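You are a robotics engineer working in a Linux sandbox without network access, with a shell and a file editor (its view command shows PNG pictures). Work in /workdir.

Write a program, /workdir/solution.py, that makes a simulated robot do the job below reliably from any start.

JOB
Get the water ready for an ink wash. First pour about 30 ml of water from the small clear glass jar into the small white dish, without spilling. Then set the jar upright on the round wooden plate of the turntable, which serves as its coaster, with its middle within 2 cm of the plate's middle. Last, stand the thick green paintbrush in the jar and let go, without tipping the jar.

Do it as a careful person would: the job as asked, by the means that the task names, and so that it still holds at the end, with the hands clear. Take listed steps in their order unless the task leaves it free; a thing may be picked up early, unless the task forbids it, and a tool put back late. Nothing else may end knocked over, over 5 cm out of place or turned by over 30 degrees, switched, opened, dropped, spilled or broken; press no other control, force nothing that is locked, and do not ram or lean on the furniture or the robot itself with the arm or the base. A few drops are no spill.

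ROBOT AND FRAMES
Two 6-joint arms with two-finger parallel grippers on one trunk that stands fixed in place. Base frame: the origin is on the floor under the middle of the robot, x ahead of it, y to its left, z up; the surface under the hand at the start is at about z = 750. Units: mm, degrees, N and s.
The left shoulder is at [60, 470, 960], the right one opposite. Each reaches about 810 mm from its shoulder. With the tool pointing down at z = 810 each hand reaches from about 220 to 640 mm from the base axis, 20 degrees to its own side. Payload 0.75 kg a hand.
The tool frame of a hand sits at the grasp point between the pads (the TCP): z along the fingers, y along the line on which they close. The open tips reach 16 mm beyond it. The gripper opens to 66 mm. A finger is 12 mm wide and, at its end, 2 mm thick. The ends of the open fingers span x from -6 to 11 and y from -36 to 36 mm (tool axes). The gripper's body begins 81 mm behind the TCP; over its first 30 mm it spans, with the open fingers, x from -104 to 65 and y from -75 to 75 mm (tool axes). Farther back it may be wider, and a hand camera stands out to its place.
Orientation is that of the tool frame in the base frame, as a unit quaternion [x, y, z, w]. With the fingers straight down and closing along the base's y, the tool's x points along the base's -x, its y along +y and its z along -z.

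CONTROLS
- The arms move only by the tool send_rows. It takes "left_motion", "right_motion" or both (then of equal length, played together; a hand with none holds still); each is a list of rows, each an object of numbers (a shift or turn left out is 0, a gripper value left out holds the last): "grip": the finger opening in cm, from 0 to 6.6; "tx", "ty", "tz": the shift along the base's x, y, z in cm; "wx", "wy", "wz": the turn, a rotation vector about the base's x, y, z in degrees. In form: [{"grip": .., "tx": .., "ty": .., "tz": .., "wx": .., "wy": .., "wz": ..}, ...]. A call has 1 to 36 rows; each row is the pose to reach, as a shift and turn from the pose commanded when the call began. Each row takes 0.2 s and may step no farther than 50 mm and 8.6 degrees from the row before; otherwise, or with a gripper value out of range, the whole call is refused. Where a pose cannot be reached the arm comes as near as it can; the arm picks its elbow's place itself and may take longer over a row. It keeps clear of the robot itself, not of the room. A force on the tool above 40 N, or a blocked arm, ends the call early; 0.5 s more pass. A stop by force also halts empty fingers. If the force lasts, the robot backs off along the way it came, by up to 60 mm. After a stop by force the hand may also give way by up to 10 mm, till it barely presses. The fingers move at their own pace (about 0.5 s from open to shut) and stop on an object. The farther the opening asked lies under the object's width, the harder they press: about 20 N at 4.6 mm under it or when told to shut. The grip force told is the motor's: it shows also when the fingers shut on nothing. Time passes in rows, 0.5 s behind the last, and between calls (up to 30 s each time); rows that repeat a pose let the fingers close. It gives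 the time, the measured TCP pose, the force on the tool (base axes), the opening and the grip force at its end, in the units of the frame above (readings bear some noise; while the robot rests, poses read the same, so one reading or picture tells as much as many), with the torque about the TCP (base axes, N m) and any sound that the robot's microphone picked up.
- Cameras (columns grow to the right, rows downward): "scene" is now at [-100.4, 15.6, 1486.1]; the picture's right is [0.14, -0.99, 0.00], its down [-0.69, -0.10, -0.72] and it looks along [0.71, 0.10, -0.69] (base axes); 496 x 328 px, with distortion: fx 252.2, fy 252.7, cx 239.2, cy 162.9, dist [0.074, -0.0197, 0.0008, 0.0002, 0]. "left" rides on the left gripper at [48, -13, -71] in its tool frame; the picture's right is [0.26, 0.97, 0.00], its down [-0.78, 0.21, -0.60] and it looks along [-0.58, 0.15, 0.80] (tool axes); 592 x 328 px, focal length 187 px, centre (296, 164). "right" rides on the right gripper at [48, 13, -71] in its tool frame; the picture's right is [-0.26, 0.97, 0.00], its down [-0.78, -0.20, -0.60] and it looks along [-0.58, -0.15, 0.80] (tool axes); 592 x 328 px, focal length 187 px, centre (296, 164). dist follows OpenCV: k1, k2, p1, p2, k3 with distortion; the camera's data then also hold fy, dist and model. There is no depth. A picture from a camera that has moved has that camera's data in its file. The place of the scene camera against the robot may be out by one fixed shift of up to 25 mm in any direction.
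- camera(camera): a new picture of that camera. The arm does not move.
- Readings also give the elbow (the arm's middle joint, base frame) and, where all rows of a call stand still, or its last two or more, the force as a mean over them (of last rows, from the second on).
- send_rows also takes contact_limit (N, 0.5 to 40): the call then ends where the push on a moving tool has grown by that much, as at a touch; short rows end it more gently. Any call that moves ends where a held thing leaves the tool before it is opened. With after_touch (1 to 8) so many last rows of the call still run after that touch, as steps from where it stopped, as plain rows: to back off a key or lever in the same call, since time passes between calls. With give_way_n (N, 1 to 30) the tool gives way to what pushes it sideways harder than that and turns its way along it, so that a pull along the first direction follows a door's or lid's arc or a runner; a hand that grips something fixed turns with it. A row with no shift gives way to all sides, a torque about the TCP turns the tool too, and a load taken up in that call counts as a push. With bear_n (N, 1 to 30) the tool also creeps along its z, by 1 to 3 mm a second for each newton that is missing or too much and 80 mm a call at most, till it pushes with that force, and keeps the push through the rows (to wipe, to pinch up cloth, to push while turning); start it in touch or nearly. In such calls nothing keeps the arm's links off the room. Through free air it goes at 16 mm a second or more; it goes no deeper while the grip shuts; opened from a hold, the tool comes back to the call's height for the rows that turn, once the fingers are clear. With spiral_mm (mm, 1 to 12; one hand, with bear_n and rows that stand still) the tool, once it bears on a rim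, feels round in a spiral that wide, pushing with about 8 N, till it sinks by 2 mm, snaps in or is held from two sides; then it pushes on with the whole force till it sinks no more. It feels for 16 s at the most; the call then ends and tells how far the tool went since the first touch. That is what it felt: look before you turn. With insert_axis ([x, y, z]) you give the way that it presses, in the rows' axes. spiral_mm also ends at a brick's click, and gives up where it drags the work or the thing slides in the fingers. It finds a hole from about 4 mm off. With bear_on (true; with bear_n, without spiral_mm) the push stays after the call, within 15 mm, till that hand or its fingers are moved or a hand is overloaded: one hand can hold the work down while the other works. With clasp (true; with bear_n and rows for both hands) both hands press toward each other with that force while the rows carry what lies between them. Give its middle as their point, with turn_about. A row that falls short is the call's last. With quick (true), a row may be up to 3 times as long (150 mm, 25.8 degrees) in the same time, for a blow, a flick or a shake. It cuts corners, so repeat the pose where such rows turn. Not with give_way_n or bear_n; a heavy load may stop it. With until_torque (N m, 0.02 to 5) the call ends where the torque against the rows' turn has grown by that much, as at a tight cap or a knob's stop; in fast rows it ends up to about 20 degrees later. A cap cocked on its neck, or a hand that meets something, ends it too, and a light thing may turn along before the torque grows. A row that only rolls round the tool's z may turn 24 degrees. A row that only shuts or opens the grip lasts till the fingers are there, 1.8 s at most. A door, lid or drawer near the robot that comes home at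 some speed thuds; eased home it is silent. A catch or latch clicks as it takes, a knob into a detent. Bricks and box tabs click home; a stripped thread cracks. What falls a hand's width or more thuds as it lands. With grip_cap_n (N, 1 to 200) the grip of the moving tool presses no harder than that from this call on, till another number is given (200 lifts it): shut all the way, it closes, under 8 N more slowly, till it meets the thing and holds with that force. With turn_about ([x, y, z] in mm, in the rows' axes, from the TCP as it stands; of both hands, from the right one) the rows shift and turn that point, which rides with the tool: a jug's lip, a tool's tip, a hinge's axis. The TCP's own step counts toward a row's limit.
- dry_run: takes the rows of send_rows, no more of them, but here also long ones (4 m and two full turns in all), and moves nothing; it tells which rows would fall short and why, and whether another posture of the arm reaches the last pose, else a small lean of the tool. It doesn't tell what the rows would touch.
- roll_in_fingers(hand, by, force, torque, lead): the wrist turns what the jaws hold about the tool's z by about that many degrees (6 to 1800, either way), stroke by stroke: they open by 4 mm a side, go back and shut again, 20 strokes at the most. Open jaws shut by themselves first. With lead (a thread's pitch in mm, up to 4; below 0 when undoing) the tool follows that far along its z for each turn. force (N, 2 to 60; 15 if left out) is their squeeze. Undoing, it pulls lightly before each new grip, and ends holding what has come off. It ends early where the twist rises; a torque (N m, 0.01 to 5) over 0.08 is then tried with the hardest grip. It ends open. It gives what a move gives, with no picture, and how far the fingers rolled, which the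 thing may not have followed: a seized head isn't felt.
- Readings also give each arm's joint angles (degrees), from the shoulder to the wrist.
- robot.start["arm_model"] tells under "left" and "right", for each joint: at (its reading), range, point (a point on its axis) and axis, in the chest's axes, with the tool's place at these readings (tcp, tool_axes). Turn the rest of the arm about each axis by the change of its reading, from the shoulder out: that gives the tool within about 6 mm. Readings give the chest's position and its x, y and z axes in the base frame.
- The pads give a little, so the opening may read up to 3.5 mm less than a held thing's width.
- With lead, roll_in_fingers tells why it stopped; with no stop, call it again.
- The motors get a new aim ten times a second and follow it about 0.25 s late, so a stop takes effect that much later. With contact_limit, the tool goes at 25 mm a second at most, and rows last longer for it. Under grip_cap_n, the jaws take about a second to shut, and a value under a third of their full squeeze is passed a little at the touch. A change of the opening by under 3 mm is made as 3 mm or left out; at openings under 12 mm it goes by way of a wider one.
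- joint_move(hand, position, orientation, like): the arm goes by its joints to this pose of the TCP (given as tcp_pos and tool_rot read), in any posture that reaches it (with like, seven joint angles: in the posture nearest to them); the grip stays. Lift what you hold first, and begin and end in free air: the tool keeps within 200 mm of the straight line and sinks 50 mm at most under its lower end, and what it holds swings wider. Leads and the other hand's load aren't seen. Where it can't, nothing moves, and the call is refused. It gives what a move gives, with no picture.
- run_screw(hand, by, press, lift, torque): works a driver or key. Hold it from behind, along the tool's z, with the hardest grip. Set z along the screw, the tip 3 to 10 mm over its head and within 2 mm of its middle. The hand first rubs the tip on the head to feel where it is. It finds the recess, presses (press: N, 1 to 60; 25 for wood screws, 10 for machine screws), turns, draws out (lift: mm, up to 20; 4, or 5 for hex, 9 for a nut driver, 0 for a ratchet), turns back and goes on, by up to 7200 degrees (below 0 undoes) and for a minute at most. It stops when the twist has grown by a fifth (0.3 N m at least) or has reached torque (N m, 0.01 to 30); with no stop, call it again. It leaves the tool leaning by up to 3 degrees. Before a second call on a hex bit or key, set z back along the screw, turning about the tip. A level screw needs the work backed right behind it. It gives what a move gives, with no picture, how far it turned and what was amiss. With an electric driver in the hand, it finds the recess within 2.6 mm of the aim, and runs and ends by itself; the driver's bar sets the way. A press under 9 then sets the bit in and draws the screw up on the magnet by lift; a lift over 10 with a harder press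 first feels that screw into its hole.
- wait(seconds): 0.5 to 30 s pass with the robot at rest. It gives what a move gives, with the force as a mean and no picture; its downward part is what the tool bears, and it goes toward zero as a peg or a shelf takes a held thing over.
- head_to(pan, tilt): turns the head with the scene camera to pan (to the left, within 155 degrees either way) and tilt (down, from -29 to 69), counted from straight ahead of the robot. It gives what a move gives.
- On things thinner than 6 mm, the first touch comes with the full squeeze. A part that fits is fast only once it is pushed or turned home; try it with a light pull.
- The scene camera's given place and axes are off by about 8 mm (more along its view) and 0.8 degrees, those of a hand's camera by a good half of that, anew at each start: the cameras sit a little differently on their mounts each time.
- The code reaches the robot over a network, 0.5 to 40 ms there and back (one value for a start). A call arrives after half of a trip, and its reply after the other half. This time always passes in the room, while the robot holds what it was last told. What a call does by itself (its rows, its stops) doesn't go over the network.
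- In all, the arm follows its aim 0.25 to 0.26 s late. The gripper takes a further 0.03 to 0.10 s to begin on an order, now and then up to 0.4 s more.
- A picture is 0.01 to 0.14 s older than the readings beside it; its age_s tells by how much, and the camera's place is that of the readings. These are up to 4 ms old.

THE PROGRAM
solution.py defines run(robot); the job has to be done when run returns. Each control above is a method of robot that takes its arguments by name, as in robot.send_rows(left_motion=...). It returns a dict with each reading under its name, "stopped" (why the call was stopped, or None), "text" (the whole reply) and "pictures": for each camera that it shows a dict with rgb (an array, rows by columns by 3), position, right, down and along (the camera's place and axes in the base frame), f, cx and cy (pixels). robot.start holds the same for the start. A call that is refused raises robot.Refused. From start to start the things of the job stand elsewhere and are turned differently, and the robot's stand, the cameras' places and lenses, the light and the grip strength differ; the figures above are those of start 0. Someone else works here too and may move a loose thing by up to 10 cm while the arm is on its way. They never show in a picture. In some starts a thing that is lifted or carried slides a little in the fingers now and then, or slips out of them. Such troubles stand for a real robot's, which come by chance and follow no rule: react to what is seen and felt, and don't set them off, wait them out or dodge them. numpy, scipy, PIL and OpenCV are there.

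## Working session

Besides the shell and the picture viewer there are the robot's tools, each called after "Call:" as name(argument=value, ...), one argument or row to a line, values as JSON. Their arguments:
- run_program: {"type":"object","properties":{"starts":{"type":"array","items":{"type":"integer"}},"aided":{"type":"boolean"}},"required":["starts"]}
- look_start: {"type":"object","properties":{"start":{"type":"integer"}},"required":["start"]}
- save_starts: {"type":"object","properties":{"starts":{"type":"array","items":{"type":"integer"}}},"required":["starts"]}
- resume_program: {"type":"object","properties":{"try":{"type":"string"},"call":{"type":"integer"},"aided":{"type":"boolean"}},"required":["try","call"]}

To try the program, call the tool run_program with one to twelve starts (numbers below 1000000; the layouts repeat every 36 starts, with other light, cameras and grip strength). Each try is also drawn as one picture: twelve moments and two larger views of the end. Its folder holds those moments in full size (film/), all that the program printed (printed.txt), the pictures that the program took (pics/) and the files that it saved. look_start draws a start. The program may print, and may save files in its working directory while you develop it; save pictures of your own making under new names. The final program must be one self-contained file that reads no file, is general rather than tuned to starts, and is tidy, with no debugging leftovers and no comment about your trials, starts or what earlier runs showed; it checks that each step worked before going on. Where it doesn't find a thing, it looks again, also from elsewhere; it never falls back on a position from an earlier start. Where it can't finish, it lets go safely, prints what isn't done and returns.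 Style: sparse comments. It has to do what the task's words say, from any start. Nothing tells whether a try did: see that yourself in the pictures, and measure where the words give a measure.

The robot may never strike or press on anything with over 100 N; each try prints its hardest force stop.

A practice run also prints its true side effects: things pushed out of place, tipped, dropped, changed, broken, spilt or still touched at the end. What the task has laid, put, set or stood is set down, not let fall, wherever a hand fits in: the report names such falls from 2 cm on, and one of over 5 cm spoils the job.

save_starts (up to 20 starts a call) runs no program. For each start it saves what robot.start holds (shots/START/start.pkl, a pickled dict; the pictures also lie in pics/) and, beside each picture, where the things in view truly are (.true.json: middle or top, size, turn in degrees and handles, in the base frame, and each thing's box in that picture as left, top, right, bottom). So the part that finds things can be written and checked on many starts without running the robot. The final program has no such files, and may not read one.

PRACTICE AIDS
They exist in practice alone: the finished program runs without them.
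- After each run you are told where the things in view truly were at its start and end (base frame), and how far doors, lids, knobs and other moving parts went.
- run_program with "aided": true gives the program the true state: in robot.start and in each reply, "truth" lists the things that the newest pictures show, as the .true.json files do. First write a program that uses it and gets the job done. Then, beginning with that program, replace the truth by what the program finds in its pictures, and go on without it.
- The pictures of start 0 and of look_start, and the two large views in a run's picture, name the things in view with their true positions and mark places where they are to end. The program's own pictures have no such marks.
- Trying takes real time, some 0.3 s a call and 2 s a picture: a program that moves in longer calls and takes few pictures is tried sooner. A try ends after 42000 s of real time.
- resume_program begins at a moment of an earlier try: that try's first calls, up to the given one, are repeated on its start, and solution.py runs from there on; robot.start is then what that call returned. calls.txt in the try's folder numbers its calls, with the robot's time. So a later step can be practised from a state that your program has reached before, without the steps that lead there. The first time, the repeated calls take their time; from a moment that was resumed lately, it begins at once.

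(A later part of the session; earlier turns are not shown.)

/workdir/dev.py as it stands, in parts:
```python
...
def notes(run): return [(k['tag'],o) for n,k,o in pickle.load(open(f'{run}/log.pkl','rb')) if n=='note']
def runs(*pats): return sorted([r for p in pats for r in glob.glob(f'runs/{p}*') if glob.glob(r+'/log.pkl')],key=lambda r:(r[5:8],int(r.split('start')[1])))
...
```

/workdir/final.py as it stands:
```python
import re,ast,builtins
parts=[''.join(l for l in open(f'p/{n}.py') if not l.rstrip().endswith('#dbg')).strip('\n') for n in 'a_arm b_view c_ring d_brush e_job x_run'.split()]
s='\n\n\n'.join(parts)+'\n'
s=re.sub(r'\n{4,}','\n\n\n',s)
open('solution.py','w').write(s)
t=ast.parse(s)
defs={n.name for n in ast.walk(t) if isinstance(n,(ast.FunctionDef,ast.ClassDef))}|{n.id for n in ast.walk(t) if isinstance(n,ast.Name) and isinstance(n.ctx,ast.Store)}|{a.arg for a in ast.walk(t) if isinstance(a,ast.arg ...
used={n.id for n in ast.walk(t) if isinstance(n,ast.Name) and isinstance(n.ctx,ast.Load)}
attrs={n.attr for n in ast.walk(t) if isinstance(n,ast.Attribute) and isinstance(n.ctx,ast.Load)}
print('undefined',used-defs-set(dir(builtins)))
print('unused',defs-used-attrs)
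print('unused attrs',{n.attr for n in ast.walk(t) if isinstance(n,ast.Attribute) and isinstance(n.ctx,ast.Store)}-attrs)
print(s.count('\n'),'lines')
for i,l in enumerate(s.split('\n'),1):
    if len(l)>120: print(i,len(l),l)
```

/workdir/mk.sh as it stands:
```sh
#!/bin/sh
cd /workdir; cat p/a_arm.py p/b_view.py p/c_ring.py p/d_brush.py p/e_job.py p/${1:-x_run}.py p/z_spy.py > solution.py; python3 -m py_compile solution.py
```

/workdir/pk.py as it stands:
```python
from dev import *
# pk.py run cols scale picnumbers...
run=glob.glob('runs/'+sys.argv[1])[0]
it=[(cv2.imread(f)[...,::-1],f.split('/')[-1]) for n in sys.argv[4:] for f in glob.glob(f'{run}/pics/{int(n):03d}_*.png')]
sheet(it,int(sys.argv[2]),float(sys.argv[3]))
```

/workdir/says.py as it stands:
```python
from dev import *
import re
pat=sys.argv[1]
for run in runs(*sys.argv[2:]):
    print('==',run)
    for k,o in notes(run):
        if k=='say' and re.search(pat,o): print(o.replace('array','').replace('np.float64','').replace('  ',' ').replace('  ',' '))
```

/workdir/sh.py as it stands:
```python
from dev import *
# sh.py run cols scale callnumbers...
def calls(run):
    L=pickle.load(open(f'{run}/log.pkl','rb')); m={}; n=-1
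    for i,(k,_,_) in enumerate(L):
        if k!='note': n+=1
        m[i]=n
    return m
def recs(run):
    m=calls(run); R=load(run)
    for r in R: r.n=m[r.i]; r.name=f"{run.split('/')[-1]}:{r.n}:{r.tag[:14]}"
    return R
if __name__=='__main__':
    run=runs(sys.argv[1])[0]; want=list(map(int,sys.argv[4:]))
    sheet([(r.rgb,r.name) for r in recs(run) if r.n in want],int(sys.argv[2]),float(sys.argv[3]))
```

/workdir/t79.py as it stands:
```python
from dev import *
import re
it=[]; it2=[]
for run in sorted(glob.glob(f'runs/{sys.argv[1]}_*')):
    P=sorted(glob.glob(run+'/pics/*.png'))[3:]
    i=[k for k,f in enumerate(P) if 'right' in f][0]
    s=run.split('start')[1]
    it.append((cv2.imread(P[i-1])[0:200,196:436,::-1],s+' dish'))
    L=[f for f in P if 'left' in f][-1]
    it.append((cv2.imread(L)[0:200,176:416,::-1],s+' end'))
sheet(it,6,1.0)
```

Call:
run_program(
  starts=[353,28,339,33,22,319,343,10],
  aided=true,
)

```text
start 353: the program ran to its end; ended at 224 s after 147 calls; force stops 0; side effects: none; picture: runs/053_start353/film.png
truly, at the start (base frame, mm): water jar middle [570.0, 94.0, 794.0], turned -25.0 degrees; mixing dish middle [542.0, 245.0, 765.0], turned -26.0 degrees; turntable top [520.0, -50.0, 795.0], turned -90.0 degrees; ink brush middle [520.0, -200.0, 756.0], turned -90.0 degrees; turntable plate middle [520.0, -50.0, 788.0], turned to -0.0 degrees (shut 0.0, open 360.0)
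truly, at the end (base frame, mm): water jar middle [521.0, -52.0, 839.0], turned -45.0 degrees; mixing dish middle [542.0, 245.0, 765.0], turned -26.0 degrees; turntable top [520.0, -50.0, 795.0], turned -90.0 degrees; ink brush middle [527.0, -34.0, 880.0], turned -49.0 degrees
truly, parts that move: turntable plate turns from 0 (shut) to 360 (open) degrees: -0 at the start, -0.2 to 2.4 on the way, -0.2 at the end
The dish holds about 29 ml.

start 28: the program ran to its end; ended at 392 s after 256 calls; force stops 0; side effects: none; picture: runs/053_start28/film.png
truly, at the start (base frame, mm): water jar middle [429.0, 172.0, 794.0], turned -57.0 degrees; mixing dish middle [583.0, 265.0, 765.0], turned -173.0 degrees; turntable top [520.0, -100.0, 795.0], turned -90.0 degrees; ink brush middle [520.0, -250.0, 756.0], turned -90.0 degrees; turntable plate middle [520.0, -100.0, 788.0], turned to -0.0 degrees (shut 0.0, open 360.0)
truly, at the end (base frame, mm): water jar middle [518.0, -101.0, 839.0], turned -87.0 degrees; mixing dish middle [583.0, 265.0, 765.0], turned -174.0 degrees; turntable top [520.0, -100.0, 795.0], turned -95.0 degrees; ink brush middle [525.0, -84.0, 880.0], turned 97.0 degrees
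truly, parts that move: turntable plate turns from 0 (shut) to 360 (open) degrees: -0 at the start, -5 to 0.4 on the way, -5 at the end; light box switch turns from -10 (shut) to 10 (open) degrees: -10 at the start, -10 to -10 on the way, -10 at the end; dimmer dial turns from 0 (shut) to 240 (open) degrees: 0 at the start, 0 to 0 on the way, 0 at the end
recover 27 ['pour', 'dip', 'carry', 'check_grip']
recover 80 ['pour', 'put_on_plate', 'carry']
The dish holds about 31 ml.
   STOP 192 stopped in row 18 (right hand): the held thing left the tool; the commanded pose is now the measured one
   TXT 192 ['heard: thud']
recover 192 ['place_brush', 'go']

start 339: the program ran to its end; ended at 220 s after 147 calls; force stops 0; side effects: none; picture: runs/053_start339/film.png
truly, at the start (base frame, mm): water jar middle [402.0, 96.0, 794.0], turned -1.0 degrees; mixing dish middle [547.0, 302.0, 765.0], turned -78.0 degrees; turntable top [470.0, -150.0, 795.0], turned -90.0 degrees; ink brush middle [470.0, -300.0, 756.0], turned -90.0 degrees; turntable plate middle [470.0, -150.0, 788.0], turned to -0.0 degrees (shut 0.0, open 360.0)
truly, at the end (base frame, mm): water jar middle [473.0, -151.0, 839.0], turned -20.0 degrees; mixing dish middle [547.0, 302.0, 765.0], turned -78.0 degrees; turntable top [470.0, -150.0, 795.0], turned -95.0 degrees; ink brush middle [482.0, -134.0, 880.0], turned -84.0 degrees; turntable plate middle [470.0, -150.0, 788.0], turned to -5.5 degrees (shut 0.0, open 360.0)
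truly, parts that move: turntable plate turns from 0 (shut) to 360 (open) degrees: -0 at the start, -5.5 to 2.3 on the way, -5.5 at the end
The dish holds about 26 ml.

start 33: the program ran to its end; ended at 219 s after 145 calls; force stops 0; side effects: none; picture: runs/053_start33/film.png
truly, at the start (base frame, mm): water jar middle [322.0, 125.0, 794.0], turned 87.0 degrees; mixing dish middle [431.0, 242.0, 765.0], turned -82.0 degrees; turntable top [420.0, -150.0, 795.0], turned -90.0 degrees; ink brush middle [420.0, -300.0, 756.0], turned -90.0 degrees; turntable plate middle [420.0, -150.0, 788.0], turned to -0.0 degrees (shut 0.0, open 360.0)
truly, at the end (base frame, mm): water jar middle [422.0, -151.0, 839.0], turned 71.0 degrees; mixing dish middle [431.0, 242.0, 765.0], turned -82.0 degrees; turntable top [420.0, -150.0, 795.0], turned -86.0 degrees; ink brush middle [429.0, -133.0, 880.0], turned -88.0 degrees; turntable plate middle [420.0, -150.0, 788.0], turned to 3.7 degrees (shut 0.0, open 360.0)
truly, parts that move: turntable plate turns from 0 (shut) to 360 (open) degrees: -0 at the start, -0 to 3.7 on the way, 3.7 at the end
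The dish holds about 31 ml.

start 22: the program ran to its end; ended at 213 s after 141 calls; force stops 0; side effects: none; picture: runs/053_start22/film.png
truly, at the start (base frame, mm): water jar middle [444.0, 154.0, 794.0], turned 165.0 degrees; mixing dish middle [455.0, 290.0, 765.0], turned 9.0 degrees; turntable top [470.0, -150.0, 795.0], turned -90.0 degrees; ink brush middle [470.0, -300.0, 756.0], turned -90.0 degrees; turntable plate middle [470.0, -150.0, 788.0], turned to -0.0 degrees (shut 0.0, open 360.0)
truly, at the end (base frame, mm): water jar middle [472.0, -149.0, 839.0], turned 142.0 degrees; mixing dish middle [455.0, 290.0, 765.0], turned 9.0 degrees; turntable top [470.0, -150.0, 795.0], turned -87.0 degrees; ink brush middle [481.0, -133.0, 880.0], turned -40.0 degrees; turntable plate middle [470.0, -150.0, 788.0], turned to 3.0 degrees (shut 0.0, open 360.0)
truly, parts that move: turntable plate turns from 0 (shut) to 360 (open) degrees: -0 at the start, -3.9 to 3 on the way, 3 at the end
The dish holds about 30 ml.

start 319: the program ran to its end; ended at 180 s after 115 calls; force stops 0; side effects: none; picture: runs/053_start319/film.png
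truly, at the start (base frame, mm): water jar middle [470.0, 159.0, 794.0], turned -20.0 degrees; mixing dish middle [379.0, 284.0, 765.0], turned -23.0 degrees; turntable top [420.0, -50.0, 795.0], turned -90.0 degrees; ink brush middle [420.0, -200.0, 756.0], turned -90.0 degrees; turntable plate middle [420.0, -50.0, 788.0], turned to -0.0 degrees (shut 0.0, open 360.0)
truly, at the end (base frame, mm): water jar middle [417.0, -51.0, 839.0], turned -29.0 degrees; mixing dish middle [379.0, 284.0, 765.0], turned -23.0 degrees; turntable top [420.0, -50.0, 795.0], turned -92.0 degrees; ink brush middle [411.0, -35.0, 880.0], turned -75.0 degrees
truly, parts that move: turntable plate turns from 0 (shut) to 360 (open) degrees: -0 at the start, -2.1 to -0 on the way, -2.1 at the end
The dish holds about 31 ml.

start 343: the program ran to its end; ended at 219 s after 147 calls; force stops 0; side effects: none; picture: runs/053_start343/film.png
truly, at the start (base frame, mm): water jar middle [582.0, 249.0, 794.0], turned 117.0 degrees; mixing dish middle [545.0, 396.0, 765.0], turned 152.0 degrees; turntable top [520.0, -50.0, 795.0], turned -90.0 degrees; ink brush middle [520.0, -200.0, 756.0], turned -90.0 degrees; turntable plate middle [520.0, -50.0, 788.0], turned to -0.0 degrees (shut 0.0, open 360.0)
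truly, at the end (base frame, mm): water jar middle [518.0, -47.0, 839.0], turned 87.0 degrees; mixing dish middle [545.0, 396.0, 765.0], turned 152.0 degrees; turntable top [520.0, -50.0, 795.0], turned -92.0 degrees; ink brush middle [519.0, -28.0, 880.0], turned -89.0 degrees
truly, parts that move: turntable plate turns from 0 (shut) to 360 (open) degrees: -0 at the start, -2.2 to 1.2 on the way, -2.2 at the end
The dish holds about 30 ml.

start 10: the program ran to its end; ended at 282 s after 182 calls; force stops 0; side effects: none; picture: runs/053_start10/film.png
truly, at the start (base frame, mm): water jar middle [492.0, 65.0, 794.0], turned 95.0 degrees; mixing dish middle [506.0, 271.0, 765.0], turned -126.0 degrees; turntable top [470.0, -150.0, 795.0], turned -90.0 degrees; ink brush middle [470.0, -300.0, 756.0], turned -90.0 degrees; turntable plate middle [470.0, -150.0, 788.0], turned to -0.0 degrees (shut 0.0, open 360.0)
truly, at the end (base frame, mm): water jar middle [471.0, -147.0, 839.0], turned 81.0 degrees; mixing dish middle [506.0, 271.0, 765.0], turned -126.0 degrees; turntable top [470.0, -150.0, 795.0], turned -82.0 degrees; ink brush middle [466.0, -165.0, 880.0], turned -86.0 degrees; turntable plate middle [470.0, -150.0, 788.0], turned to 7.7 degrees (shut 0.0, open 360.0)
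truly, parts that move: turntable plate turns from 0 (shut) to 360 (open) degrees: -0 at the start, -3.8 to 7.7 on the way, 7.7 at the end
recover 34 ['pour', 'dip', 'carry', 'check_grip']
The dish holds about 29 ml.
```

```bash
cd /workdir && cp final_051.py solution.py; python3 says.py '\] down|\] put|width|RECOVER' 053 | cut -c1-110 | paste -sd' ' | sed 's/== /\n/g'
```

```text
runs/053_start10 [34] RECOVER [' File "solution.py", line 804, in check_grip', ' raise Lost'] ['attempt', 'work', 'pour', 'dip' [40] down [-1.5 -4. 1.3] 5.90 [40] put [[478.0, 104.0, 796.0], 4] [95] down [ 6.6 -10.1 2. ] 6.45 [95] put [[438.0, -101.0, 839.0], 0] [128] down [0.1 2.8 5.7] 5.93 [128] put [[472.0, -147.0, 840.0], 1] [154] down [ 2.7 2. -2.5] 6.63 [157] width 9.30 
runs/053_start22 [53] down [-2.8 -4.9 2.7] 5.11 [53] put [[429.0, -99.0, 839.0], 1] [87] down [0.7 0.2 1.4] 7.00 [87] put [[471.0, -149.0, 839.0], 1] [115] down [ 4.5 0.6 -5.8] 4.31 [117] width 9.40 
runs/053_start28 [27] RECOVER [' File "solution.py", line 804, in check_grip', ' raise Lost'] ['attempt', 'work', 'pour', 'dip' [34] down [-2.8 1.1 0.4] 6.24 [34] put [[482.0, 170.0, 795.0], 1] [80] RECOVER [' File "solution.py", line 856, in carry', ' raise Lost'] ['attempt', 'work', 'pour', 'put_on_pl [86] down [-3.3 0.3 0.2] 5.69 [86] put [[479.0, 59.0, 794.0], 0] [128] down [ 6.8 -8.9 1.2] 6.77 [128] put [[487.0, -58.0, 840.0], 2] [159] down [ 0.8 -0.4 0.4] 5.09 [159] put [[519.0, -101.0, 839.0], 0] [188] down [ 7. 2. -3.9] 5.09 [191] width 9.00 [192] RECOVER [' File "solution.py", line 653, in go', ' raise Lost'] ['attempt', 'work', 'place_brush', 'go'] [225] down [ 6.7 -0.1 -3.4] 5.36 [228] width 9.40 
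runs/053_start33 [53] down [-6.5 -0.5 0.3] 7.95 [53] put [[390.0, -106.0, 840.0], 1] [88] down [ 0.6 0.5 -1.5] 6.12 [88] put [[423.0, -150.0, 840.0], 1] [116] down [ 4.3 2. -5.5] 4.90 [118] width 9.50 
runs/053_start319 [55] down [ 0.2 -0.9 0.9] 5.69 [55] put [[417.0, -52.0, 839.0], 0] [87] down [ 3.2 2.4 -1.3] 6.08 [89] width 9.30 
runs/053_start339 [59] down [ 8.3 -4.2 -0.8] 4.83 [59] put [[441.0, -96.0, 839.0], 0] [94] down [ 1. 0.2 -0.8] 7.52 [94] put [[473.0, -150.0, 839.0], 0] [120] down [-1.3 0.1 -7.1] 3.93 [122] width 9.70 
runs/053_start343 [56] down [-0.6 -0.7 3.8] 5.42 [56] put [[496.0, -24.0, 840.0], 1] [91] down [-1.5 0.9 -2.2] 4.65 [91] put [[518.0, -47.0, 839.0], 1] [120] down [ 3.3 1.9 -6.6] 4.62 [123] width 9.60 
runs/053_start353 [54] down [ 5.8 -3.1 -0.7] 6.59 [54] put [[504.0, -29.0, 839.0], 0] [91] down [-0.6 -0.4 0.3] 7.77 [91] put [[521.0, -50.0, 839.0], 1] [119] down [ 4.9 -0.6 -7.2] 4.79 [122] width 9.20
```

```bash
cd /workdir && python3 final.py && cp solution.py final_054.py && rm -rf p_054 && cp -r p p_054 && md5sum solution.py && grep -c "say(\|SPY\|dbg\|truth" solution.py
```

```text
undefined set()
unused {'__init__', None, 'run', '_'}
unused attrs set()
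1248 lines
513fbacf4aa0f10f1fbfc954ff5fc76d  solution.py
0
```

Call:
run_program(
  starts=[360,361,362,363,364,365,366,367,368,369,370,371],
)

```text
start 360: the program ran to its end; ended at 184 s after 119 calls; force stops 0; side effects: none; picture: runs/054_start360/film.png
truly, at the start (base frame, mm): water jar middle [446.0, 110.0, 794.0], turned -104.0 degrees; mixing dish middle [560.0, 257.0, 765.0], turned -75.0 degrees; turntable top [470.0, -50.0, 795.0], turned -90.0 degrees; ink brush middle [470.0, -200.0, 756.0], turned -90.0 degrees; turntable plate middle [470.0, -50.0, 788.0], turned to -0.0 degrees (shut 0.0, open 360.0)
truly, at the end (base frame, mm): water jar middle [461.0, -53.0, 839.0], turned -104.0 degrees; mixing dish middle [560.0, 257.0, 765.0], turned -76.0 degrees; turntable top [470.0, -50.0, 795.0], turned -91.0 degrees; ink brush middle [458.0, -35.0, 880.0], turned -63.0 degrees
truly, parts that move: turntable plate turns from 0 (shut) to 360 (open) degrees: -0 at the start, -1.3 to -0 on the way, -1.3 at the end
The dish holds about 32 ml.

start 361: the program ran to its end; ended at 231 s after 147 calls; force stops 0; side effects: none; picture: runs/054_start361/film.png
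truly, at the start (base frame, mm): water jar middle [373.0, 127.0, 794.0], turned 153.0 degrees; mixing dish middle [558.0, 302.0, 765.0], turned -18.0 degrees; turntable top [470.0, -100.0, 795.0], turned -90.0 degrees; ink brush middle [470.0, -250.0, 756.0], turned -90.0 degrees; turntable plate middle [470.0, -100.0, 788.0], turned to -0.0 degrees (shut 0.0, open 360.0)
truly, at the end (base frame, mm): water jar middle [468.0, -100.0, 839.0], turned 143.0 degrees; mixing dish middle [558.0, 302.0, 765.0], turned -18.0 degrees; turntable top [470.0, -100.0, 795.0], turned -82.0 degrees; ink brush middle [476.0, -84.0, 880.0], turned -27.0 degrees
truly, parts that move: turntable plate turns from 0 (shut) to 360 (open) degrees: -0 at the start, -0 to 8.4 on the way, 8.4 at the end
The dish holds about 26 ml.

start 362: the program ran to its end; ended at 234 s after 146 calls; force stops 0; side effects: none; picture: runs/054_start362/film.png
truly, at the start (base frame, mm): water jar middle [408.0, 38.0, 794.0], turned 32.0 degrees; mixing dish middle [510.0, 286.0, 765.0], turned -79.0 degrees; turntable top [470.0, -100.0, 795.0], turned -90.0 degrees; ink brush middle [470.0, -250.0, 756.0], turned -90.0 degrees; turntable plate middle [470.0, -100.0, 788.0], turned to -0.0 degrees (shut 0.0, open 360.0)
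truly, at the end (base frame, mm): water jar middle [471.0, -99.0, 839.0], turned 22.0 degrees; mixing dish middle [510.0, 286.0, 765.0], turned -79.0 degrees; turntable top [470.0, -100.0, 795.0], turned -86.0 degrees; ink brush middle [479.0, -82.0, 880.0], turned -48.0 degrees
truly, parts that move: turntable plate turns from 0 (shut) to 360 (open) degrees: -0 at the start, -0.7 to 3.9 on the way, 3.9 at the end
The dish holds about 30 ml.

start 363: the program ran to its end; ended at 178 s after 109 calls; force stops 0; side effects: none; picture: runs/054_start363/film.png
truly, at the start (base frame, mm): water jar middle [337.0, 164.0, 794.0], turned 26.0 degrees; mixing dish middle [511.0, 272.0, 765.0], turned -147.0 degrees; turntable top [420.0, -50.0, 795.0], turned -90.0 degrees; ink brush middle [420.0, -200.0, 756.0], turned -90.0 degrees; turntable plate middle [420.0, -50.0, 788.0], turned to -0.0 degrees (shut 0.0, open 360.0)
truly, at the end (base frame, mm): water jar middle [426.0, -57.0, 839.0], turned 17.0 degrees; mixing dish middle [511.0, 272.0, 765.0], turned -147.0 degrees; turntable top [420.0, -50.0, 795.0], turned -85.0 degrees; ink brush middle [426.0, -38.0, 880.0], turned -81.0 degrees
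truly, parts that move: turntable plate turns from 0 (shut) to 360 (open) degrees: -0 at the start, -0 to 5 on the way, 5 at the end
The dish holds about 27 ml.

start 364: the program ran to its end; ended at 751 s after 502 calls; force stops 0; side effects: none; picture: runs/054_start364/film.png
truly, at the start (base frame, mm): water jar middle [360.0, 80.0, 794.0], turned -39.0 degrees; mixing dish middle [578.0, 336.0, 765.0], turned -92.0 degrees; turntable top [470.0, -100.0, 795.0], turned -90.0 degrees; ink brush middle [470.0, -250.0, 756.0], turned -90.0 degrees; turntable plate middle [470.0, -100.0, 788.0], turned to -0.0 degrees (shut 0.0, open 360.0)
truly, at the end (base frame, mm): water jar middle [469.0, -100.0, 839.0], turned -57.0 degrees; mixing dish middle [578.0, 336.0, 765.0], turned -92.0 degrees; turntable top [470.0, -100.0, 795.0], turned -89.0 degrees; ink brush middle [476.0, -83.0, 880.0], turned -48.0 degrees; turntable plate middle [470.0, -100.0, 788.0], turned to 0.7 degrees (shut 0.0, open 360.0)
truly, parts that move: turntable plate turns from 0 (shut) to 360 (open) degrees: -0 at the start, -0.6 to 1 on the way, 0.7 at the end
The dish holds about 27 ml.

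start 365: the program ran to its end; ended at 235 s after 145 calls; force stops 0; side effects: none; picture: runs/054_start365/film.png
truly, at the start (base frame, mm): water jar middle [629.0, 137.0, 794.0], turned 9.0 degrees; mixing dish middle [528.0, 305.0, 765.0], turned 106.0 degrees; turntable top [520.0, -100.0, 795.0], turned -90.0 degrees; ink brush middle [520.0, -250.0, 756.0], turned -90.0 degrees; turntable plate middle [520.0, -100.0, 788.0], turned to -0.0 degrees (shut 0.0, open 360.0)
truly, at the end (base frame, mm): water jar middle [518.0, -101.0, 839.0], turned -27.0 degrees; mixing dish middle [528.0, 305.0, 765.0], turned 106.0 degrees; turntable top [520.0, -100.0, 795.0], turned -96.0 degrees; ink brush middle [525.0, -84.0, 880.0], turned -59.0 degrees
truly, parts that move: turntable plate turns from 0 (shut) to 360 (open) degrees: -0 at the start, -10.3 to 0.2 on the way, -6 at the end
The dish holds about 33 ml.

start 366: the program ran to its end; ended at 238 s after 149 calls; force stops 1, the hardest at 41 N; side effects: none; picture: runs/054_start366/film.png
truly, at the start (base frame, mm): water jar middle [412.0, 49.0, 794.0], turned 109.0 degrees; mixing dish middle [366.0, 220.0, 765.0], turned 132.0 degrees; turntable top [470.0, -100.0, 795.0], turned -90.0 degrees; ink brush middle [470.0, -250.0, 756.0], turned -90.0 degrees; turntable plate middle [470.0, -100.0, 788.0], turned to -0.0 degrees (shut 0.0, open 360.0)
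truly, at the end (base frame, mm): water jar middle [473.0, -100.0, 839.0], turned 97.0 degrees; mixing dish middle [366.0, 220.0, 765.0], turned 132.0 degrees; turntable top [470.0, -100.0, 795.0], turned -91.0 degrees; ink brush middle [481.0, -84.0, 880.0], turned -45.0 degrees
truly, parts that move: turntable plate turns from 0 (shut) to 360 (open) degrees: -0 at the start, -1 to 1.6 on the way, -1 at the end
The dish holds about 29 ml.

start 367: the program ran to its end; ended at 236 s after 146 calls; force stops 0; side effects: none; picture: runs/054_start367/film.png
truly, at the start (base frame, mm): water jar middle [518.0, 61.0, 794.0], turned 0.0 degrees; mixing dish middle [576.0, 248.0, 765.0], turned -97.0 degrees; turntable top [520.0, -100.0, 795.0], turned -90.0 degrees; ink brush middle [520.0, -250.0, 756.0], turned -90.0 degrees; turntable plate middle [520.0, -100.0, 788.0], turned to -0.0 degrees (shut 0.0, open 360.0)
truly, at the end (base frame, mm): water jar middle [523.0, -98.0, 839.0], turned -16.0 degrees; mixing dish middle [576.0, 248.0, 765.0], turned -97.0 degrees; turntable top [520.0, -100.0, 795.0], turned -94.0 degrees; ink brush middle [529.0, -80.0, 880.0], turned -80.0 degrees
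truly, parts that move: turntable plate turns from 0 (shut) to 360 (open) degrees: -0 at the start, -4.1 to 0.9 on the way, -4.1 at the end
The dish holds about 29 ml.

start 368: the program ran to its end; ended at 227 s after 141 calls; force stops 0; side effects: none; picture: runs/054_start368/film.png
truly, at the start (base frame, mm): water jar middle [552.0, 129.0, 794.0], turned 171.0 degrees; mixing dish middle [495.0, 264.0, 765.0], turned -114.0 degrees; turntable top [470.0, -100.0, 795.0], turned -90.0 degrees; ink brush middle [470.0, -250.0, 756.0], turned -90.0 degrees; turntable plate middle [470.0, -100.0, 788.0], turned to -0.0 degrees (shut 0.0, open 360.0)
truly, at the end (base frame, mm): water jar middle [469.0, -101.0, 839.0], turned 144.0 degrees; mixing dish middle [495.0, 264.0, 765.0], turned -114.0 degrees; turntable top [470.0, -100.0, 795.0], turned -93.0 degrees; ink brush middle [472.0, -83.0, 880.0], turned -71.0 degrees
truly, parts that move: turntable plate turns from 0 (shut) to 360 (open) degrees: -0 at the start, -3.3 to -0 on the way, -3.3 at the end
The dish holds about 30 ml.

start 369: the program ran to its end; ended at 180 s after 111 calls; force stops 0; side effects: none; picture: runs/054_start369/film.png
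truly, at the start (base frame, mm): water jar middle [479.0, 96.0, 794.0], turned -18.0 degrees; mixing dish middle [536.0, 228.0, 765.0], turned 152.0 degrees; turntable top [470.0, -50.0, 795.0], turned -90.0 degrees; ink brush middle [470.0, -200.0, 756.0], turned -90.0 degrees; turntable plate middle [470.0, -50.0, 788.0], turned to -0.0 degrees (shut 0.0, open 360.0)
truly, at the end (base frame, mm): water jar middle [459.0, -47.0, 839.0], turned -30.0 degrees; mixing dish middle [536.0, 228.0, 765.0], turned 151.0 degrees; turntable top [470.0, -51.0, 795.0], turned -89.0 degrees; ink brush middle [458.0, -28.0, 880.0], turned -66.0 degrees
truly, parts that move: turntable plate turns from 0 (shut) to 360 (open) degrees: -0 at the start, -0 to 1.3 on the way, 1.3 at the end
The dish holds about 30 ml.

start 370: the program ran to its end; ended at 232 s after 144 calls; force stops 0; side effects: none; picture: runs/054_start370/film.png
truly, at the start (base frame, mm): water jar middle [492.0, 65.0, 794.0], turned 95.0 degrees; mixing dish middle [506.0, 271.0, 765.0], turned -126.0 degrees; turntable top [470.0, -150.0, 795.0], turned -90.0 degrees; ink brush middle [470.0, -300.0, 756.0], turned -90.0 degrees; turntable plate middle [470.0, -150.0, 788.0], turned to -0.0 degrees (shut 0.0, open 360.0)
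truly, at the end (base frame, mm): water jar middle [471.0, -149.0, 839.0], turned 70.0 degrees; mixing dish middle [506.0, 271.0, 765.0], turned -126.0 degrees; turntable top [470.0, -150.0, 795.0], turned -93.0 degrees; ink brush middle [477.0, -132.0, 880.0], turned -58.0 degrees; turntable plate middle [470.0, -150.0, 788.0], turned to -3.4 degrees (shut 0.0, open 360.0)
truly, parts that move: turntable plate turns from 0 (shut) to 360 (open) degrees: -0 at the start, -3.4 to 1.4 on the way, -3.4 at the end
The dish holds about 29 ml.

start 371: the program ran to its end; ended at 232 s after 147 calls; force stops 0; side effects: none; picture: runs/054_start371/film.png
truly, at the start (base frame, mm): water jar middle [550.0, 73.0, 794.0], turned 64.0 degrees; mixing dish middle [398.0, 314.0, 765.0], turned 118.0 degrees; turntable top [470.0, -100.0, 795.0], turned -90.0 degrees; ink brush middle [470.0, -250.0, 756.0], turned -90.0 degrees; turntable plate middle [470.0, -100.0, 788.0], turned to -0.0 degrees (shut 0.0, open 360.0)
truly, at the end (base frame, mm): water jar middle [471.0, -99.0, 839.0], turned 43.0 degrees; mixing dish middle [398.0, 314.0, 765.0], turned 118.0 degrees; turntable top [470.0, -100.0, 795.0], turned -87.0 degrees; ink brush middle [475.0, -82.0, 880.0], turned -54.0 degrees
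truly, parts that move: turntable plate turns from 0 (shut) to 360 (open) degrees: -0 at the start, -0 to 2.9 on the way, 2.6 at the end
The dish holds about 32 ml.
```

```bash
cd /workdir && rm -f v/a.png && python3 t79.py 054; for s in 364 366; do ls runs/054_start$s/pics/*.png | sed 's/.*\///; s/.png//; s/_left/L/; s/_right/R/' | tr '\n' ' '; echo; done; grep -v "send_rows$\|camera$" runs/054_start366/calls.txt | head
```

```text
000L 000R 000_scene 003L 006L 008L 011L 013L 016L 019L 022L 024L 027L 030L 032L 034L 037L 039L 052L 055L 057L 060L 062L 065L 068L 071L 073L 076L 078L 081L 084L 086L 088L 100L 102L 105L 107L 109L 112L 114L 117L 119L 122L 124L 127L 128L 142L 144L 146L 148L 150L 153L 155L 157L 160L 162L 164L 167L 168L 182L 184L 186L 188L 190L 193L 195L 197L 200L 202L 204L 207L 208L 222L 224L 227L 229L 231L 233L 235L 238L 240L 242L 244L 247L 249L 262L 264L 267L 269L 271L 273L 275L 278L 280L 282L 284L 286L 289L 301L 303L 305L 307L 309L 312L 314L 316L 318L 320L 322L 326L 328L 338L 340L 342L 344L 347L 349L 351L 353L 355L 357L 360L 363L 364L 377L 379L 381L 383L 386L 388L 390L 392L 394L 396L 398L 402L 403L 405L 407L 410L 412L 414L 416L 418L 420L 423L 432L 434L 438R 440R 442R 445R 447R 449R 451R 453R 456R 458R 468R 470R 472R 474R 476R 478R 483R 500L 502L 504L 506L 508L 511R 513R 515R 518R 531L 533L 537L 539L 547L 550R 
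000L 000R 000_scene 003L 006L 009L 011L 014L 016L 019L 022L 025L 027L 030L 032L 037L 039L 041L 044L 046L 049L 052L 055L 058L 060L 064L 074L 076L 081R 084R 086R 089R 091R 094R 096R 099R 102R 104R 116R 118R 121R 123R 125R 127R 132R 134R 152L 154L 160L 162L 173L 177R 
```

View /workdir/v/a.png

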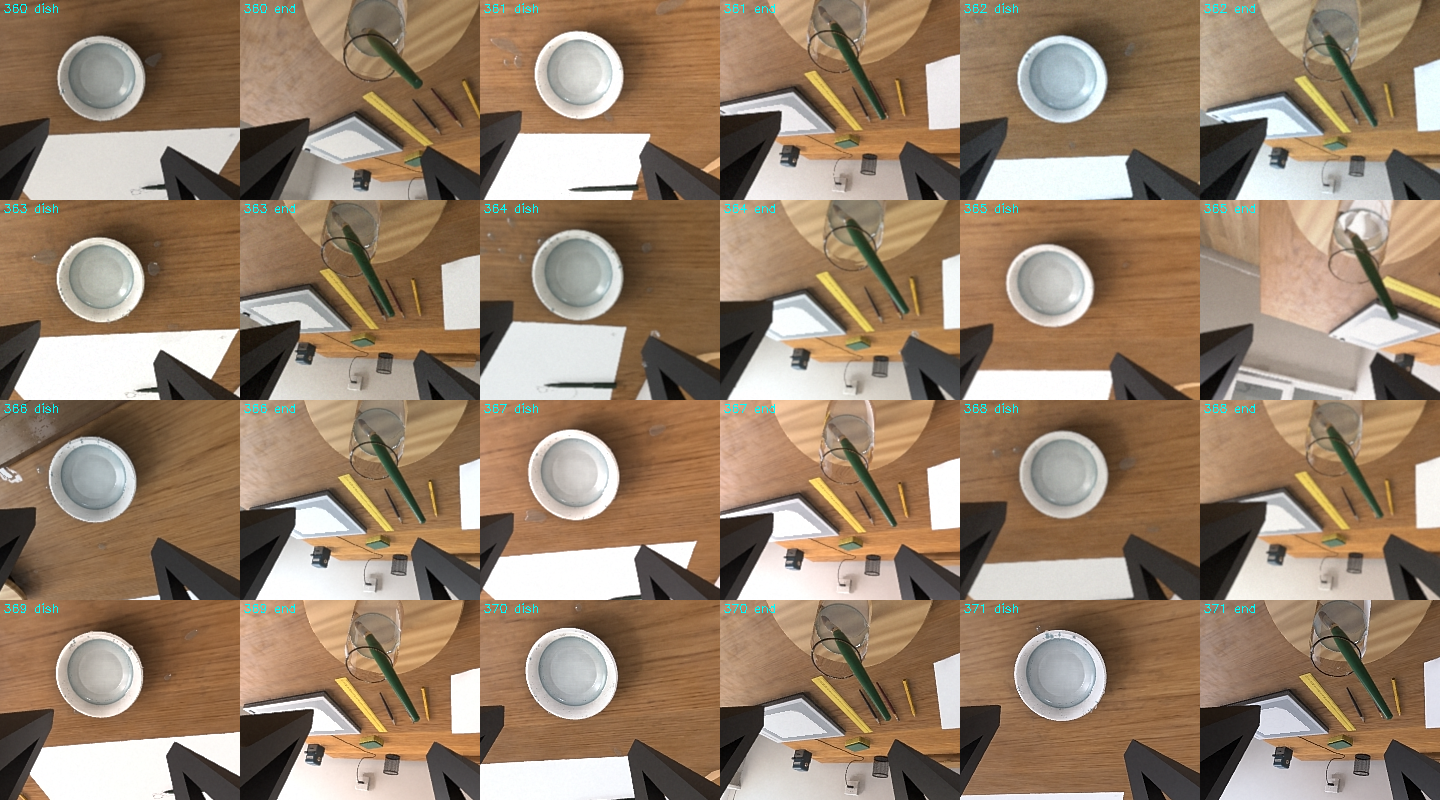

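View /workdir/runs/054_start364/film.png

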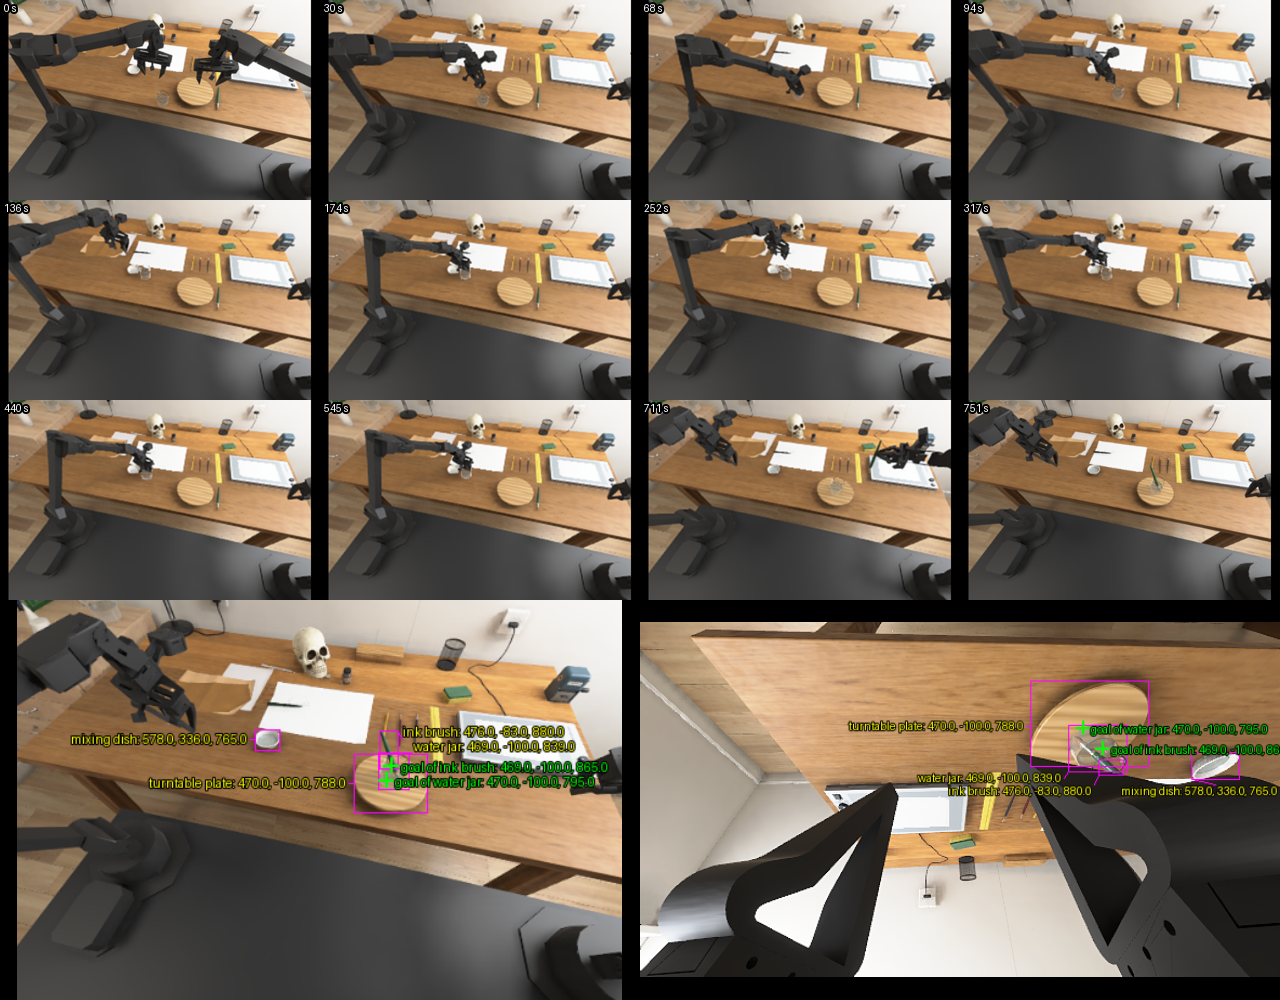

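```bash
cd /workdir && rm -f v/a.png && python3 pk.py 054_start364 4 0.66 37 39 86 88 122 124 127 128 162 164 167 168 396 398 402 403; awk '$1>=96 && $1<=122 {printf "%s:%s%s ", $1,$2,($4=="camera"?"C":"")} END{print ""}' runs/054_start364/calls.txt; ./mk.sh
```

```text
96:160.1 97:160.1C 98:164.6 99:164.6C 100:166.4 101:166.4C 102:168.2 103:169.2 104:169.2C 105:169.6C 106:171.4 107:172.1 108:172.8 109:174.0 110:175.1 111:176.2 112:177.3 113:178.7 114:180.6 115:181.7 116:184.0 117:184.1C 118:185.8 119:185.8C 120:188.8 121:188.8C 122:190.7 
```

View /workdir/v/a.png

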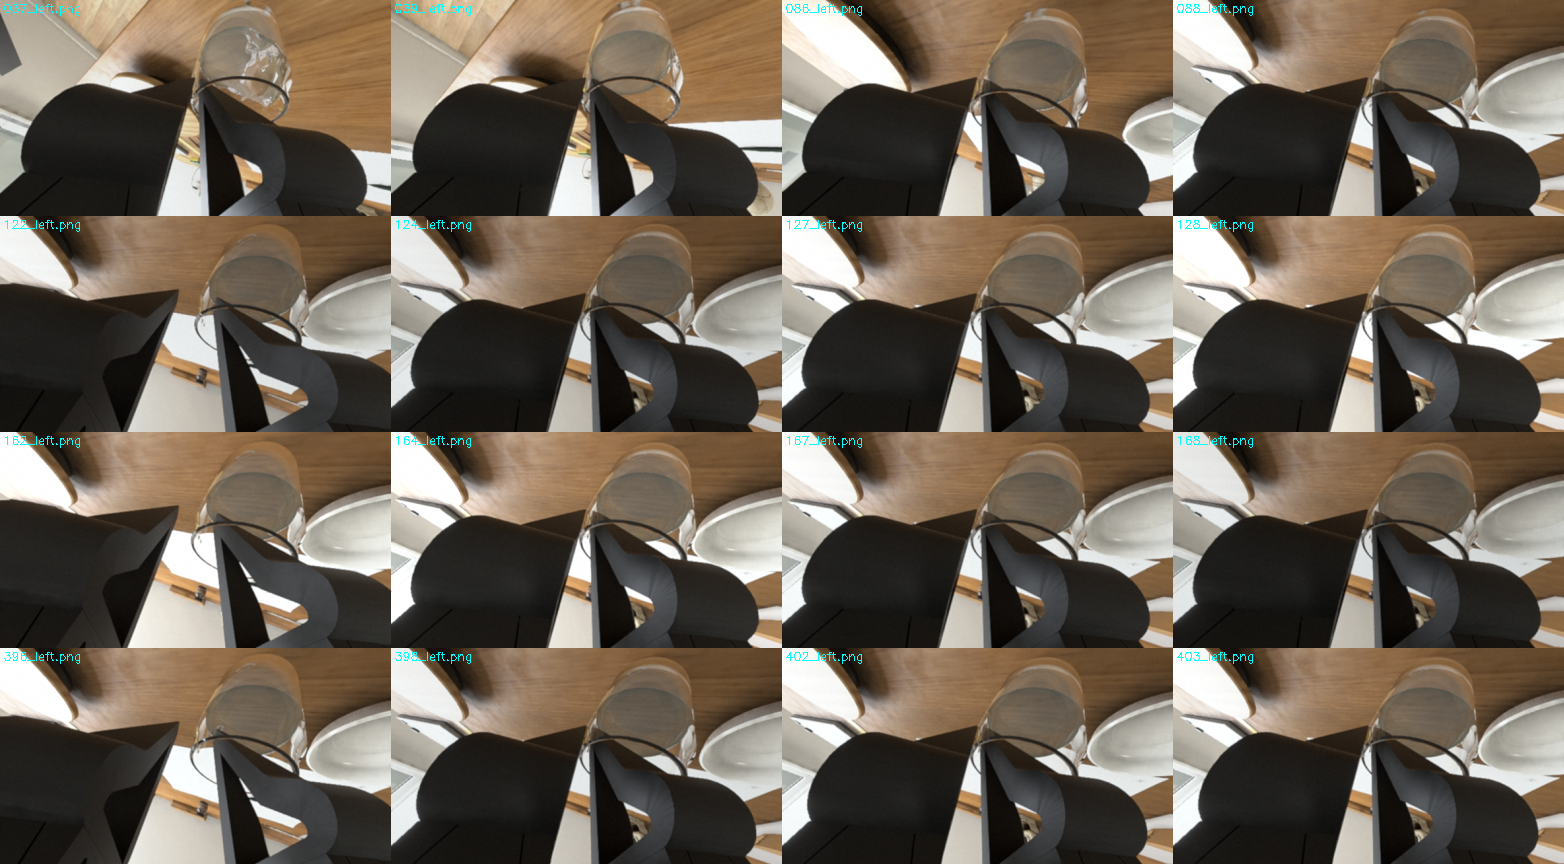

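Call:
run_program(
  starts=[364,366],
  aided=true,
)

```text
start 364: the program ran to its end; ended at 284 s after 184 calls; force stops 0; side effects: none; picture: runs/055_start364/film.png
truly, at the start (base frame, mm): water jar middle [360.0, 80.0, 794.0], turned -39.0 degrees; mixing dish middle [578.0, 336.0, 765.0], turned -92.0 degrees; turntable top [470.0, -100.0, 795.0], turned -90.0 degrees; ink brush middle [470.0, -250.0, 756.0], turned -90.0 degrees; turntable plate middle [470.0, -100.0, 788.0], turned to -0.0 degrees (shut 0.0, open 360.0)
truly, at the end (base frame, mm): water jar middle [469.0, -99.0, 839.0], turned -40.0 degrees; mixing dish middle [578.0, 336.0, 765.0], turned -92.0 degrees; turntable top [470.0, -100.0, 795.0], turned -94.0 degrees; ink brush middle [472.0, -81.0, 880.0], turned -78.0 degrees; turntable plate middle [470.0, -100.0, 788.0], turned to -4.0 degrees (shut 0.0, open 360.0)
truly, parts that move: turntable plate turns from 0 (shut) to 360 (open) degrees: -0 at the start, -4 to -0 on the way, -4 at the end
recover 35 ['pour', 'dip', 'watch_dish']
The dish holds about 31 ml.

start 366: the program ran to its end; ended at 326 s after 211 calls; force stops 0; side effects: none; picture: runs/055_start366/film.png
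truly, at the start (base frame, mm): water jar middle [412.0, 49.0, 794.0], turned 109.0 degrees; mixing dish middle [366.0, 220.0, 765.0], turned 132.0 degrees; turntable top [470.0, -100.0, 795.0], turned -90.0 degrees; ink brush middle [470.0, -250.0, 756.0], turned -90.0 degrees; turntable plate middle [470.0, -100.0, 788.0], turned to -0.0 degrees (shut 0.0, open 360.0)
truly, at the end (base frame, mm): water jar middle [471.0, -100.0, 839.0], turned 97.0 degrees; mixing dish middle [366.0, 220.0, 765.0], turned 132.0 degrees; turntable top [470.0, -100.0, 795.0], turned -91.0 degrees; ink brush middle [480.0, -84.0, 880.0], turned -148.0 degrees; turntable plate middle [470.0, -100.0, 788.0], turned to -0.5 degrees (shut 0.0, open 360.0)
truly, parts that move: turntable plate turns from 0 (shut) to 360 (open) degrees: -0 at the start, -0.5 to 1 on the way, -0.5 at the end
recover 33 ['pour', 'dip', 'carry', 'check_grip']
The dish holds about 30 ml.
   STOP 151 stopped in row 2 (right hand): the held thing left the tool; the commanded pose is now the measured one
recover 151 ['place_brush', 'go']
```

```bash
cd /workdir && cp final_054.py solution.py; python3 says.py 'held|dish|RECOVER|ready|slid' 055_start364 | cut -c1-170 | head -60
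```

```text
== runs/055_start364
[25] held 0.63 [ -4.6 25.2 -11.7] axis [-23.6 -17.1 -49.3] tilt 2.46 w 5.30 wet 0.59 38.24 true [[359.0, 79.0, 795.0], 2]
[27] held 0.63 [ -4.5 25. -12. ] axis [-23.6 -17.4 -49.2] tilt 2.83 w 5.30 wet 0.60 38.04 true [[358.0, 81.0, 804.0], 2]
[29] held 0.64 [ -4.7 25.2 -11.9] axis [-23.3 -17.5 -49.3] tilt 0.25 w 5.30 wet 0.56 39.19 true [[405.0, 120.0, 805.0], 1]
[31] held 0.64 [ -4.9 25.2 -12.2] axis [-22.7 -18.1 -49.4] tilt 0.67 w 5.30 wet 0.56 40.17 true [[452.0, 158.0, 804.0], 0]
[33] held 0.64 [ -5.1 25.5 -11.8] axis [-22.5 -17.8 -49.6] tilt 0.50 w 5.30 wet 0.48 41.16 true [[500.0, 198.0, 803.0], 1]
[35] held 0.63 [ -5.4 25.4 -11.1] axis [-22.5 -17.4 -49.7] tilt 0.63 w 5.30 wet 0.62 40.95 true [[549.0, 238.0, 804.0], 1]
[35] dish 0.30 [ -9.5 -13.3 17.8]
[35] RECOVER [' File "solution.py", line 936, in watch_dish', ' raise Lost'] ['attempt', 'work', 'pour', 'dip', 'watch_dish']
[68] held 0.66 [-5.1 25.8 -9.6] axis [-22.2 -16.9 -50. ] tilt 2.58 w 5.30 wet 0.63 41.79 true [[546.0, 234.0, 795.0], 2]
[71] held 0.69 [ -4.9 25.4 -10.2] axis [-22.4 -17.6 -49.7] tilt 3.03 w 5.30 wet 0.60 40.84 true [[546.0, 234.0, 807.0], 2]
[73] held 0.64 [-5.3 25.7 -8.9] axis [-22.6 -16.4 -50.1] tilt 1.17 w 5.30 wet 0.62 40.33 true [[555.0, 236.0, 807.0], 1]
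[73] dish 0.50 [-3.3 -2.6 2.3]
[75] held 0.66 [ -4.3 25.1 -12.1] axis [-21.6 -17.5 -50.1] tilt 26.33 w 5.00 wet 0.59 36.44 true [[559.0, 263.0, 816.0], 27]
[75] dish 0.28 [-3.3 -2. 2.9]
[77] held 0.68 [ -4. 25.1 -12.5] axis [-21.6 -17.5 -50.1] tilt 44.59 w 4.80 wet 0 None true [[565.0, 268.0, 814.0], 45]
[77] tilt 44.59 45 jar-dish error [-3.2 -0.5 -0.1] [ 9.7 -2.4 0. ]
[78] ready 49.04 49 brim 54.60 peak 64.50 depth 39.83 amount 30
[80] held 0.68 [ -4.6 25.4 -12.6] axis [-20. -18.1 -50.6] tilt 34.78 w 4.80 wet 0.50 51.50 true [[560.0, 264.0, 813.0], 36]
[82] held 0.66 [ -4.6 25.5 -12.3] axis [-20.1 -17.7 -50.7] tilt 0.17 w 4.80 wet 0.61 50.71 true [[555.0, 235.0, 804.0], 1]
[82] dish 0.57 [-3.5 -3.3 4.8]
[84] held 0.68 [ -4.5 25.4 -12.3] axis [-20.2 -17.7 -50.6] tilt 0.29 w 4.80 wet 0.54 50.41 true [[531.0, 178.0, 806.0], 1]
[86] held 0.69 [ -4.5 25.5 -12.1] axis [-20.4 -17.4 -50.7] tilt 0.58 w 4.80 wet 0.55 49.35 true [[508.0, 119.0, 803.0], 1]
[88] held 0.64 [ -4.5 25.4 -12.2] axis [-20.1 -17.8 -50.6] tilt 0.42 w 4.80 wet 0.56 49.62 true [[489.0, 62.0, 803.0], 1]
[90] held 0.64 [ -4.5 25.5 -12.2] axis [-20.2 -17.7 -50.6] tilt 0.51 w 4.80 wet 0.55 49.81 true [[456.0, 61.0, 802.0], 1]
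[93] held 0.66 [ -4.6 25.6 -12.2] axis [-20.2 -17.5 -50.7] tilt 0.13 w 4.80 wet 0.63 50.20 true [[439.0, -52.0, 854.0], 1]
[123] held 0.54 [ -4.7 -26.4 -5.9] axis [-22.7 15.6 -50.2] tilt 0.97 w 4.20 wet 0.62 50.67 true [[440.0, -51.0, 839.0], 1]
[126] held 0.50 [ -4.5 -26.4 -5.8] axis [-22.8 15.5 -50.2] tilt 0.79 w 4.20 wet 0.60 50.32 true [[440.0, -52.0, 852.0], 1]
[128] held 0.50 [ -4.2 -26.2 -6.3] axis [-23.3 15.2 -50.1] tilt 0.63 w 4.20 wet 0.66 48.90 true [[467.0, -107.0, 853.0], 0]
```

```bash
cd /workdir && md5sum solution.py final_054.py && diff -r p p_054 && echo same; python3 - <<'E'
from sh import *
import re
rows=[]
for run in runs('03','04','05'):
    for k,o in notes(run):
        if k=='say' and '] dish' in o:
            v=[float(x) for x in re.findall(r'-?\d+\.?\d*',o)]
            rows.append((run[5:],int(v[0]),v[1],v[2:5]))
first=[]
for i,r in enumerate(rows):
    if i==0 or rows[i-1][0]!=r[0] or r[1]-rows[i-1][1]>12: first.append(r)
print(len(first),np.percentile([r[2] for r in first],(0,2,5,10,25,50,90)).round(2).tolist())
for r in sorted(first,key=lambda r:r[2])[:16]: print(r)
E
rm -f v/a.png; python3 sh.py 055_start364 2 1.3 35 73 75 82
```

```text
513fbacf4aa0f10f1fbfc954ff5fc76d  solution.py
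513fbacf4aa0f10f1fbfc954ff5fc76d  final_054.py
same
153 [0.3, 0.4, 0.53, 0.64, 0.76, 0.87, 0.97]
('055_start364', 35, 0.3, [-9.5, -13.3, 17.8])
('037_start303', 134, 0.36, [-10.1, -1.3, 6.0])
('042_start32', 34, 0.36, [0.2, -15.1, 4.9])
('043_start32', 34, 0.4, [0.7, -14.4, 3.9])
('032_start76', 32, 0.49, [7.9, -10.5, 4.7])
('055_start364', 73, 0.5, [-3.3, -2.6, 2.3])
('041_start32', 34, 0.51, [1.0, -12.5, 3.1])
('042_start32', 70, 0.52, [-4.2, -3.3, 3.1])
('048_start303', 37, 0.54, [-5.4, -2.4, 2.6])
('041_start303', 35, 0.56, [-3.8, -5.9, 3.7])
('038_start315', 78, 0.59, [1.1, -4.7, 6.9])
('053_start10', 72, 0.59, [-1.7, -3.0, 4.9])
('048_start347', 73, 0.63, [-2.2, -2.3, 2.1])
('049_start303', 36, 0.63, [-4.9, -3.8, 3.8])
('039_start315', 29, 0.64, [-2.2, -11.4, 8.1])
('040_start10', 34, 0.64, [-0.4, -7.5, 4.4])
```

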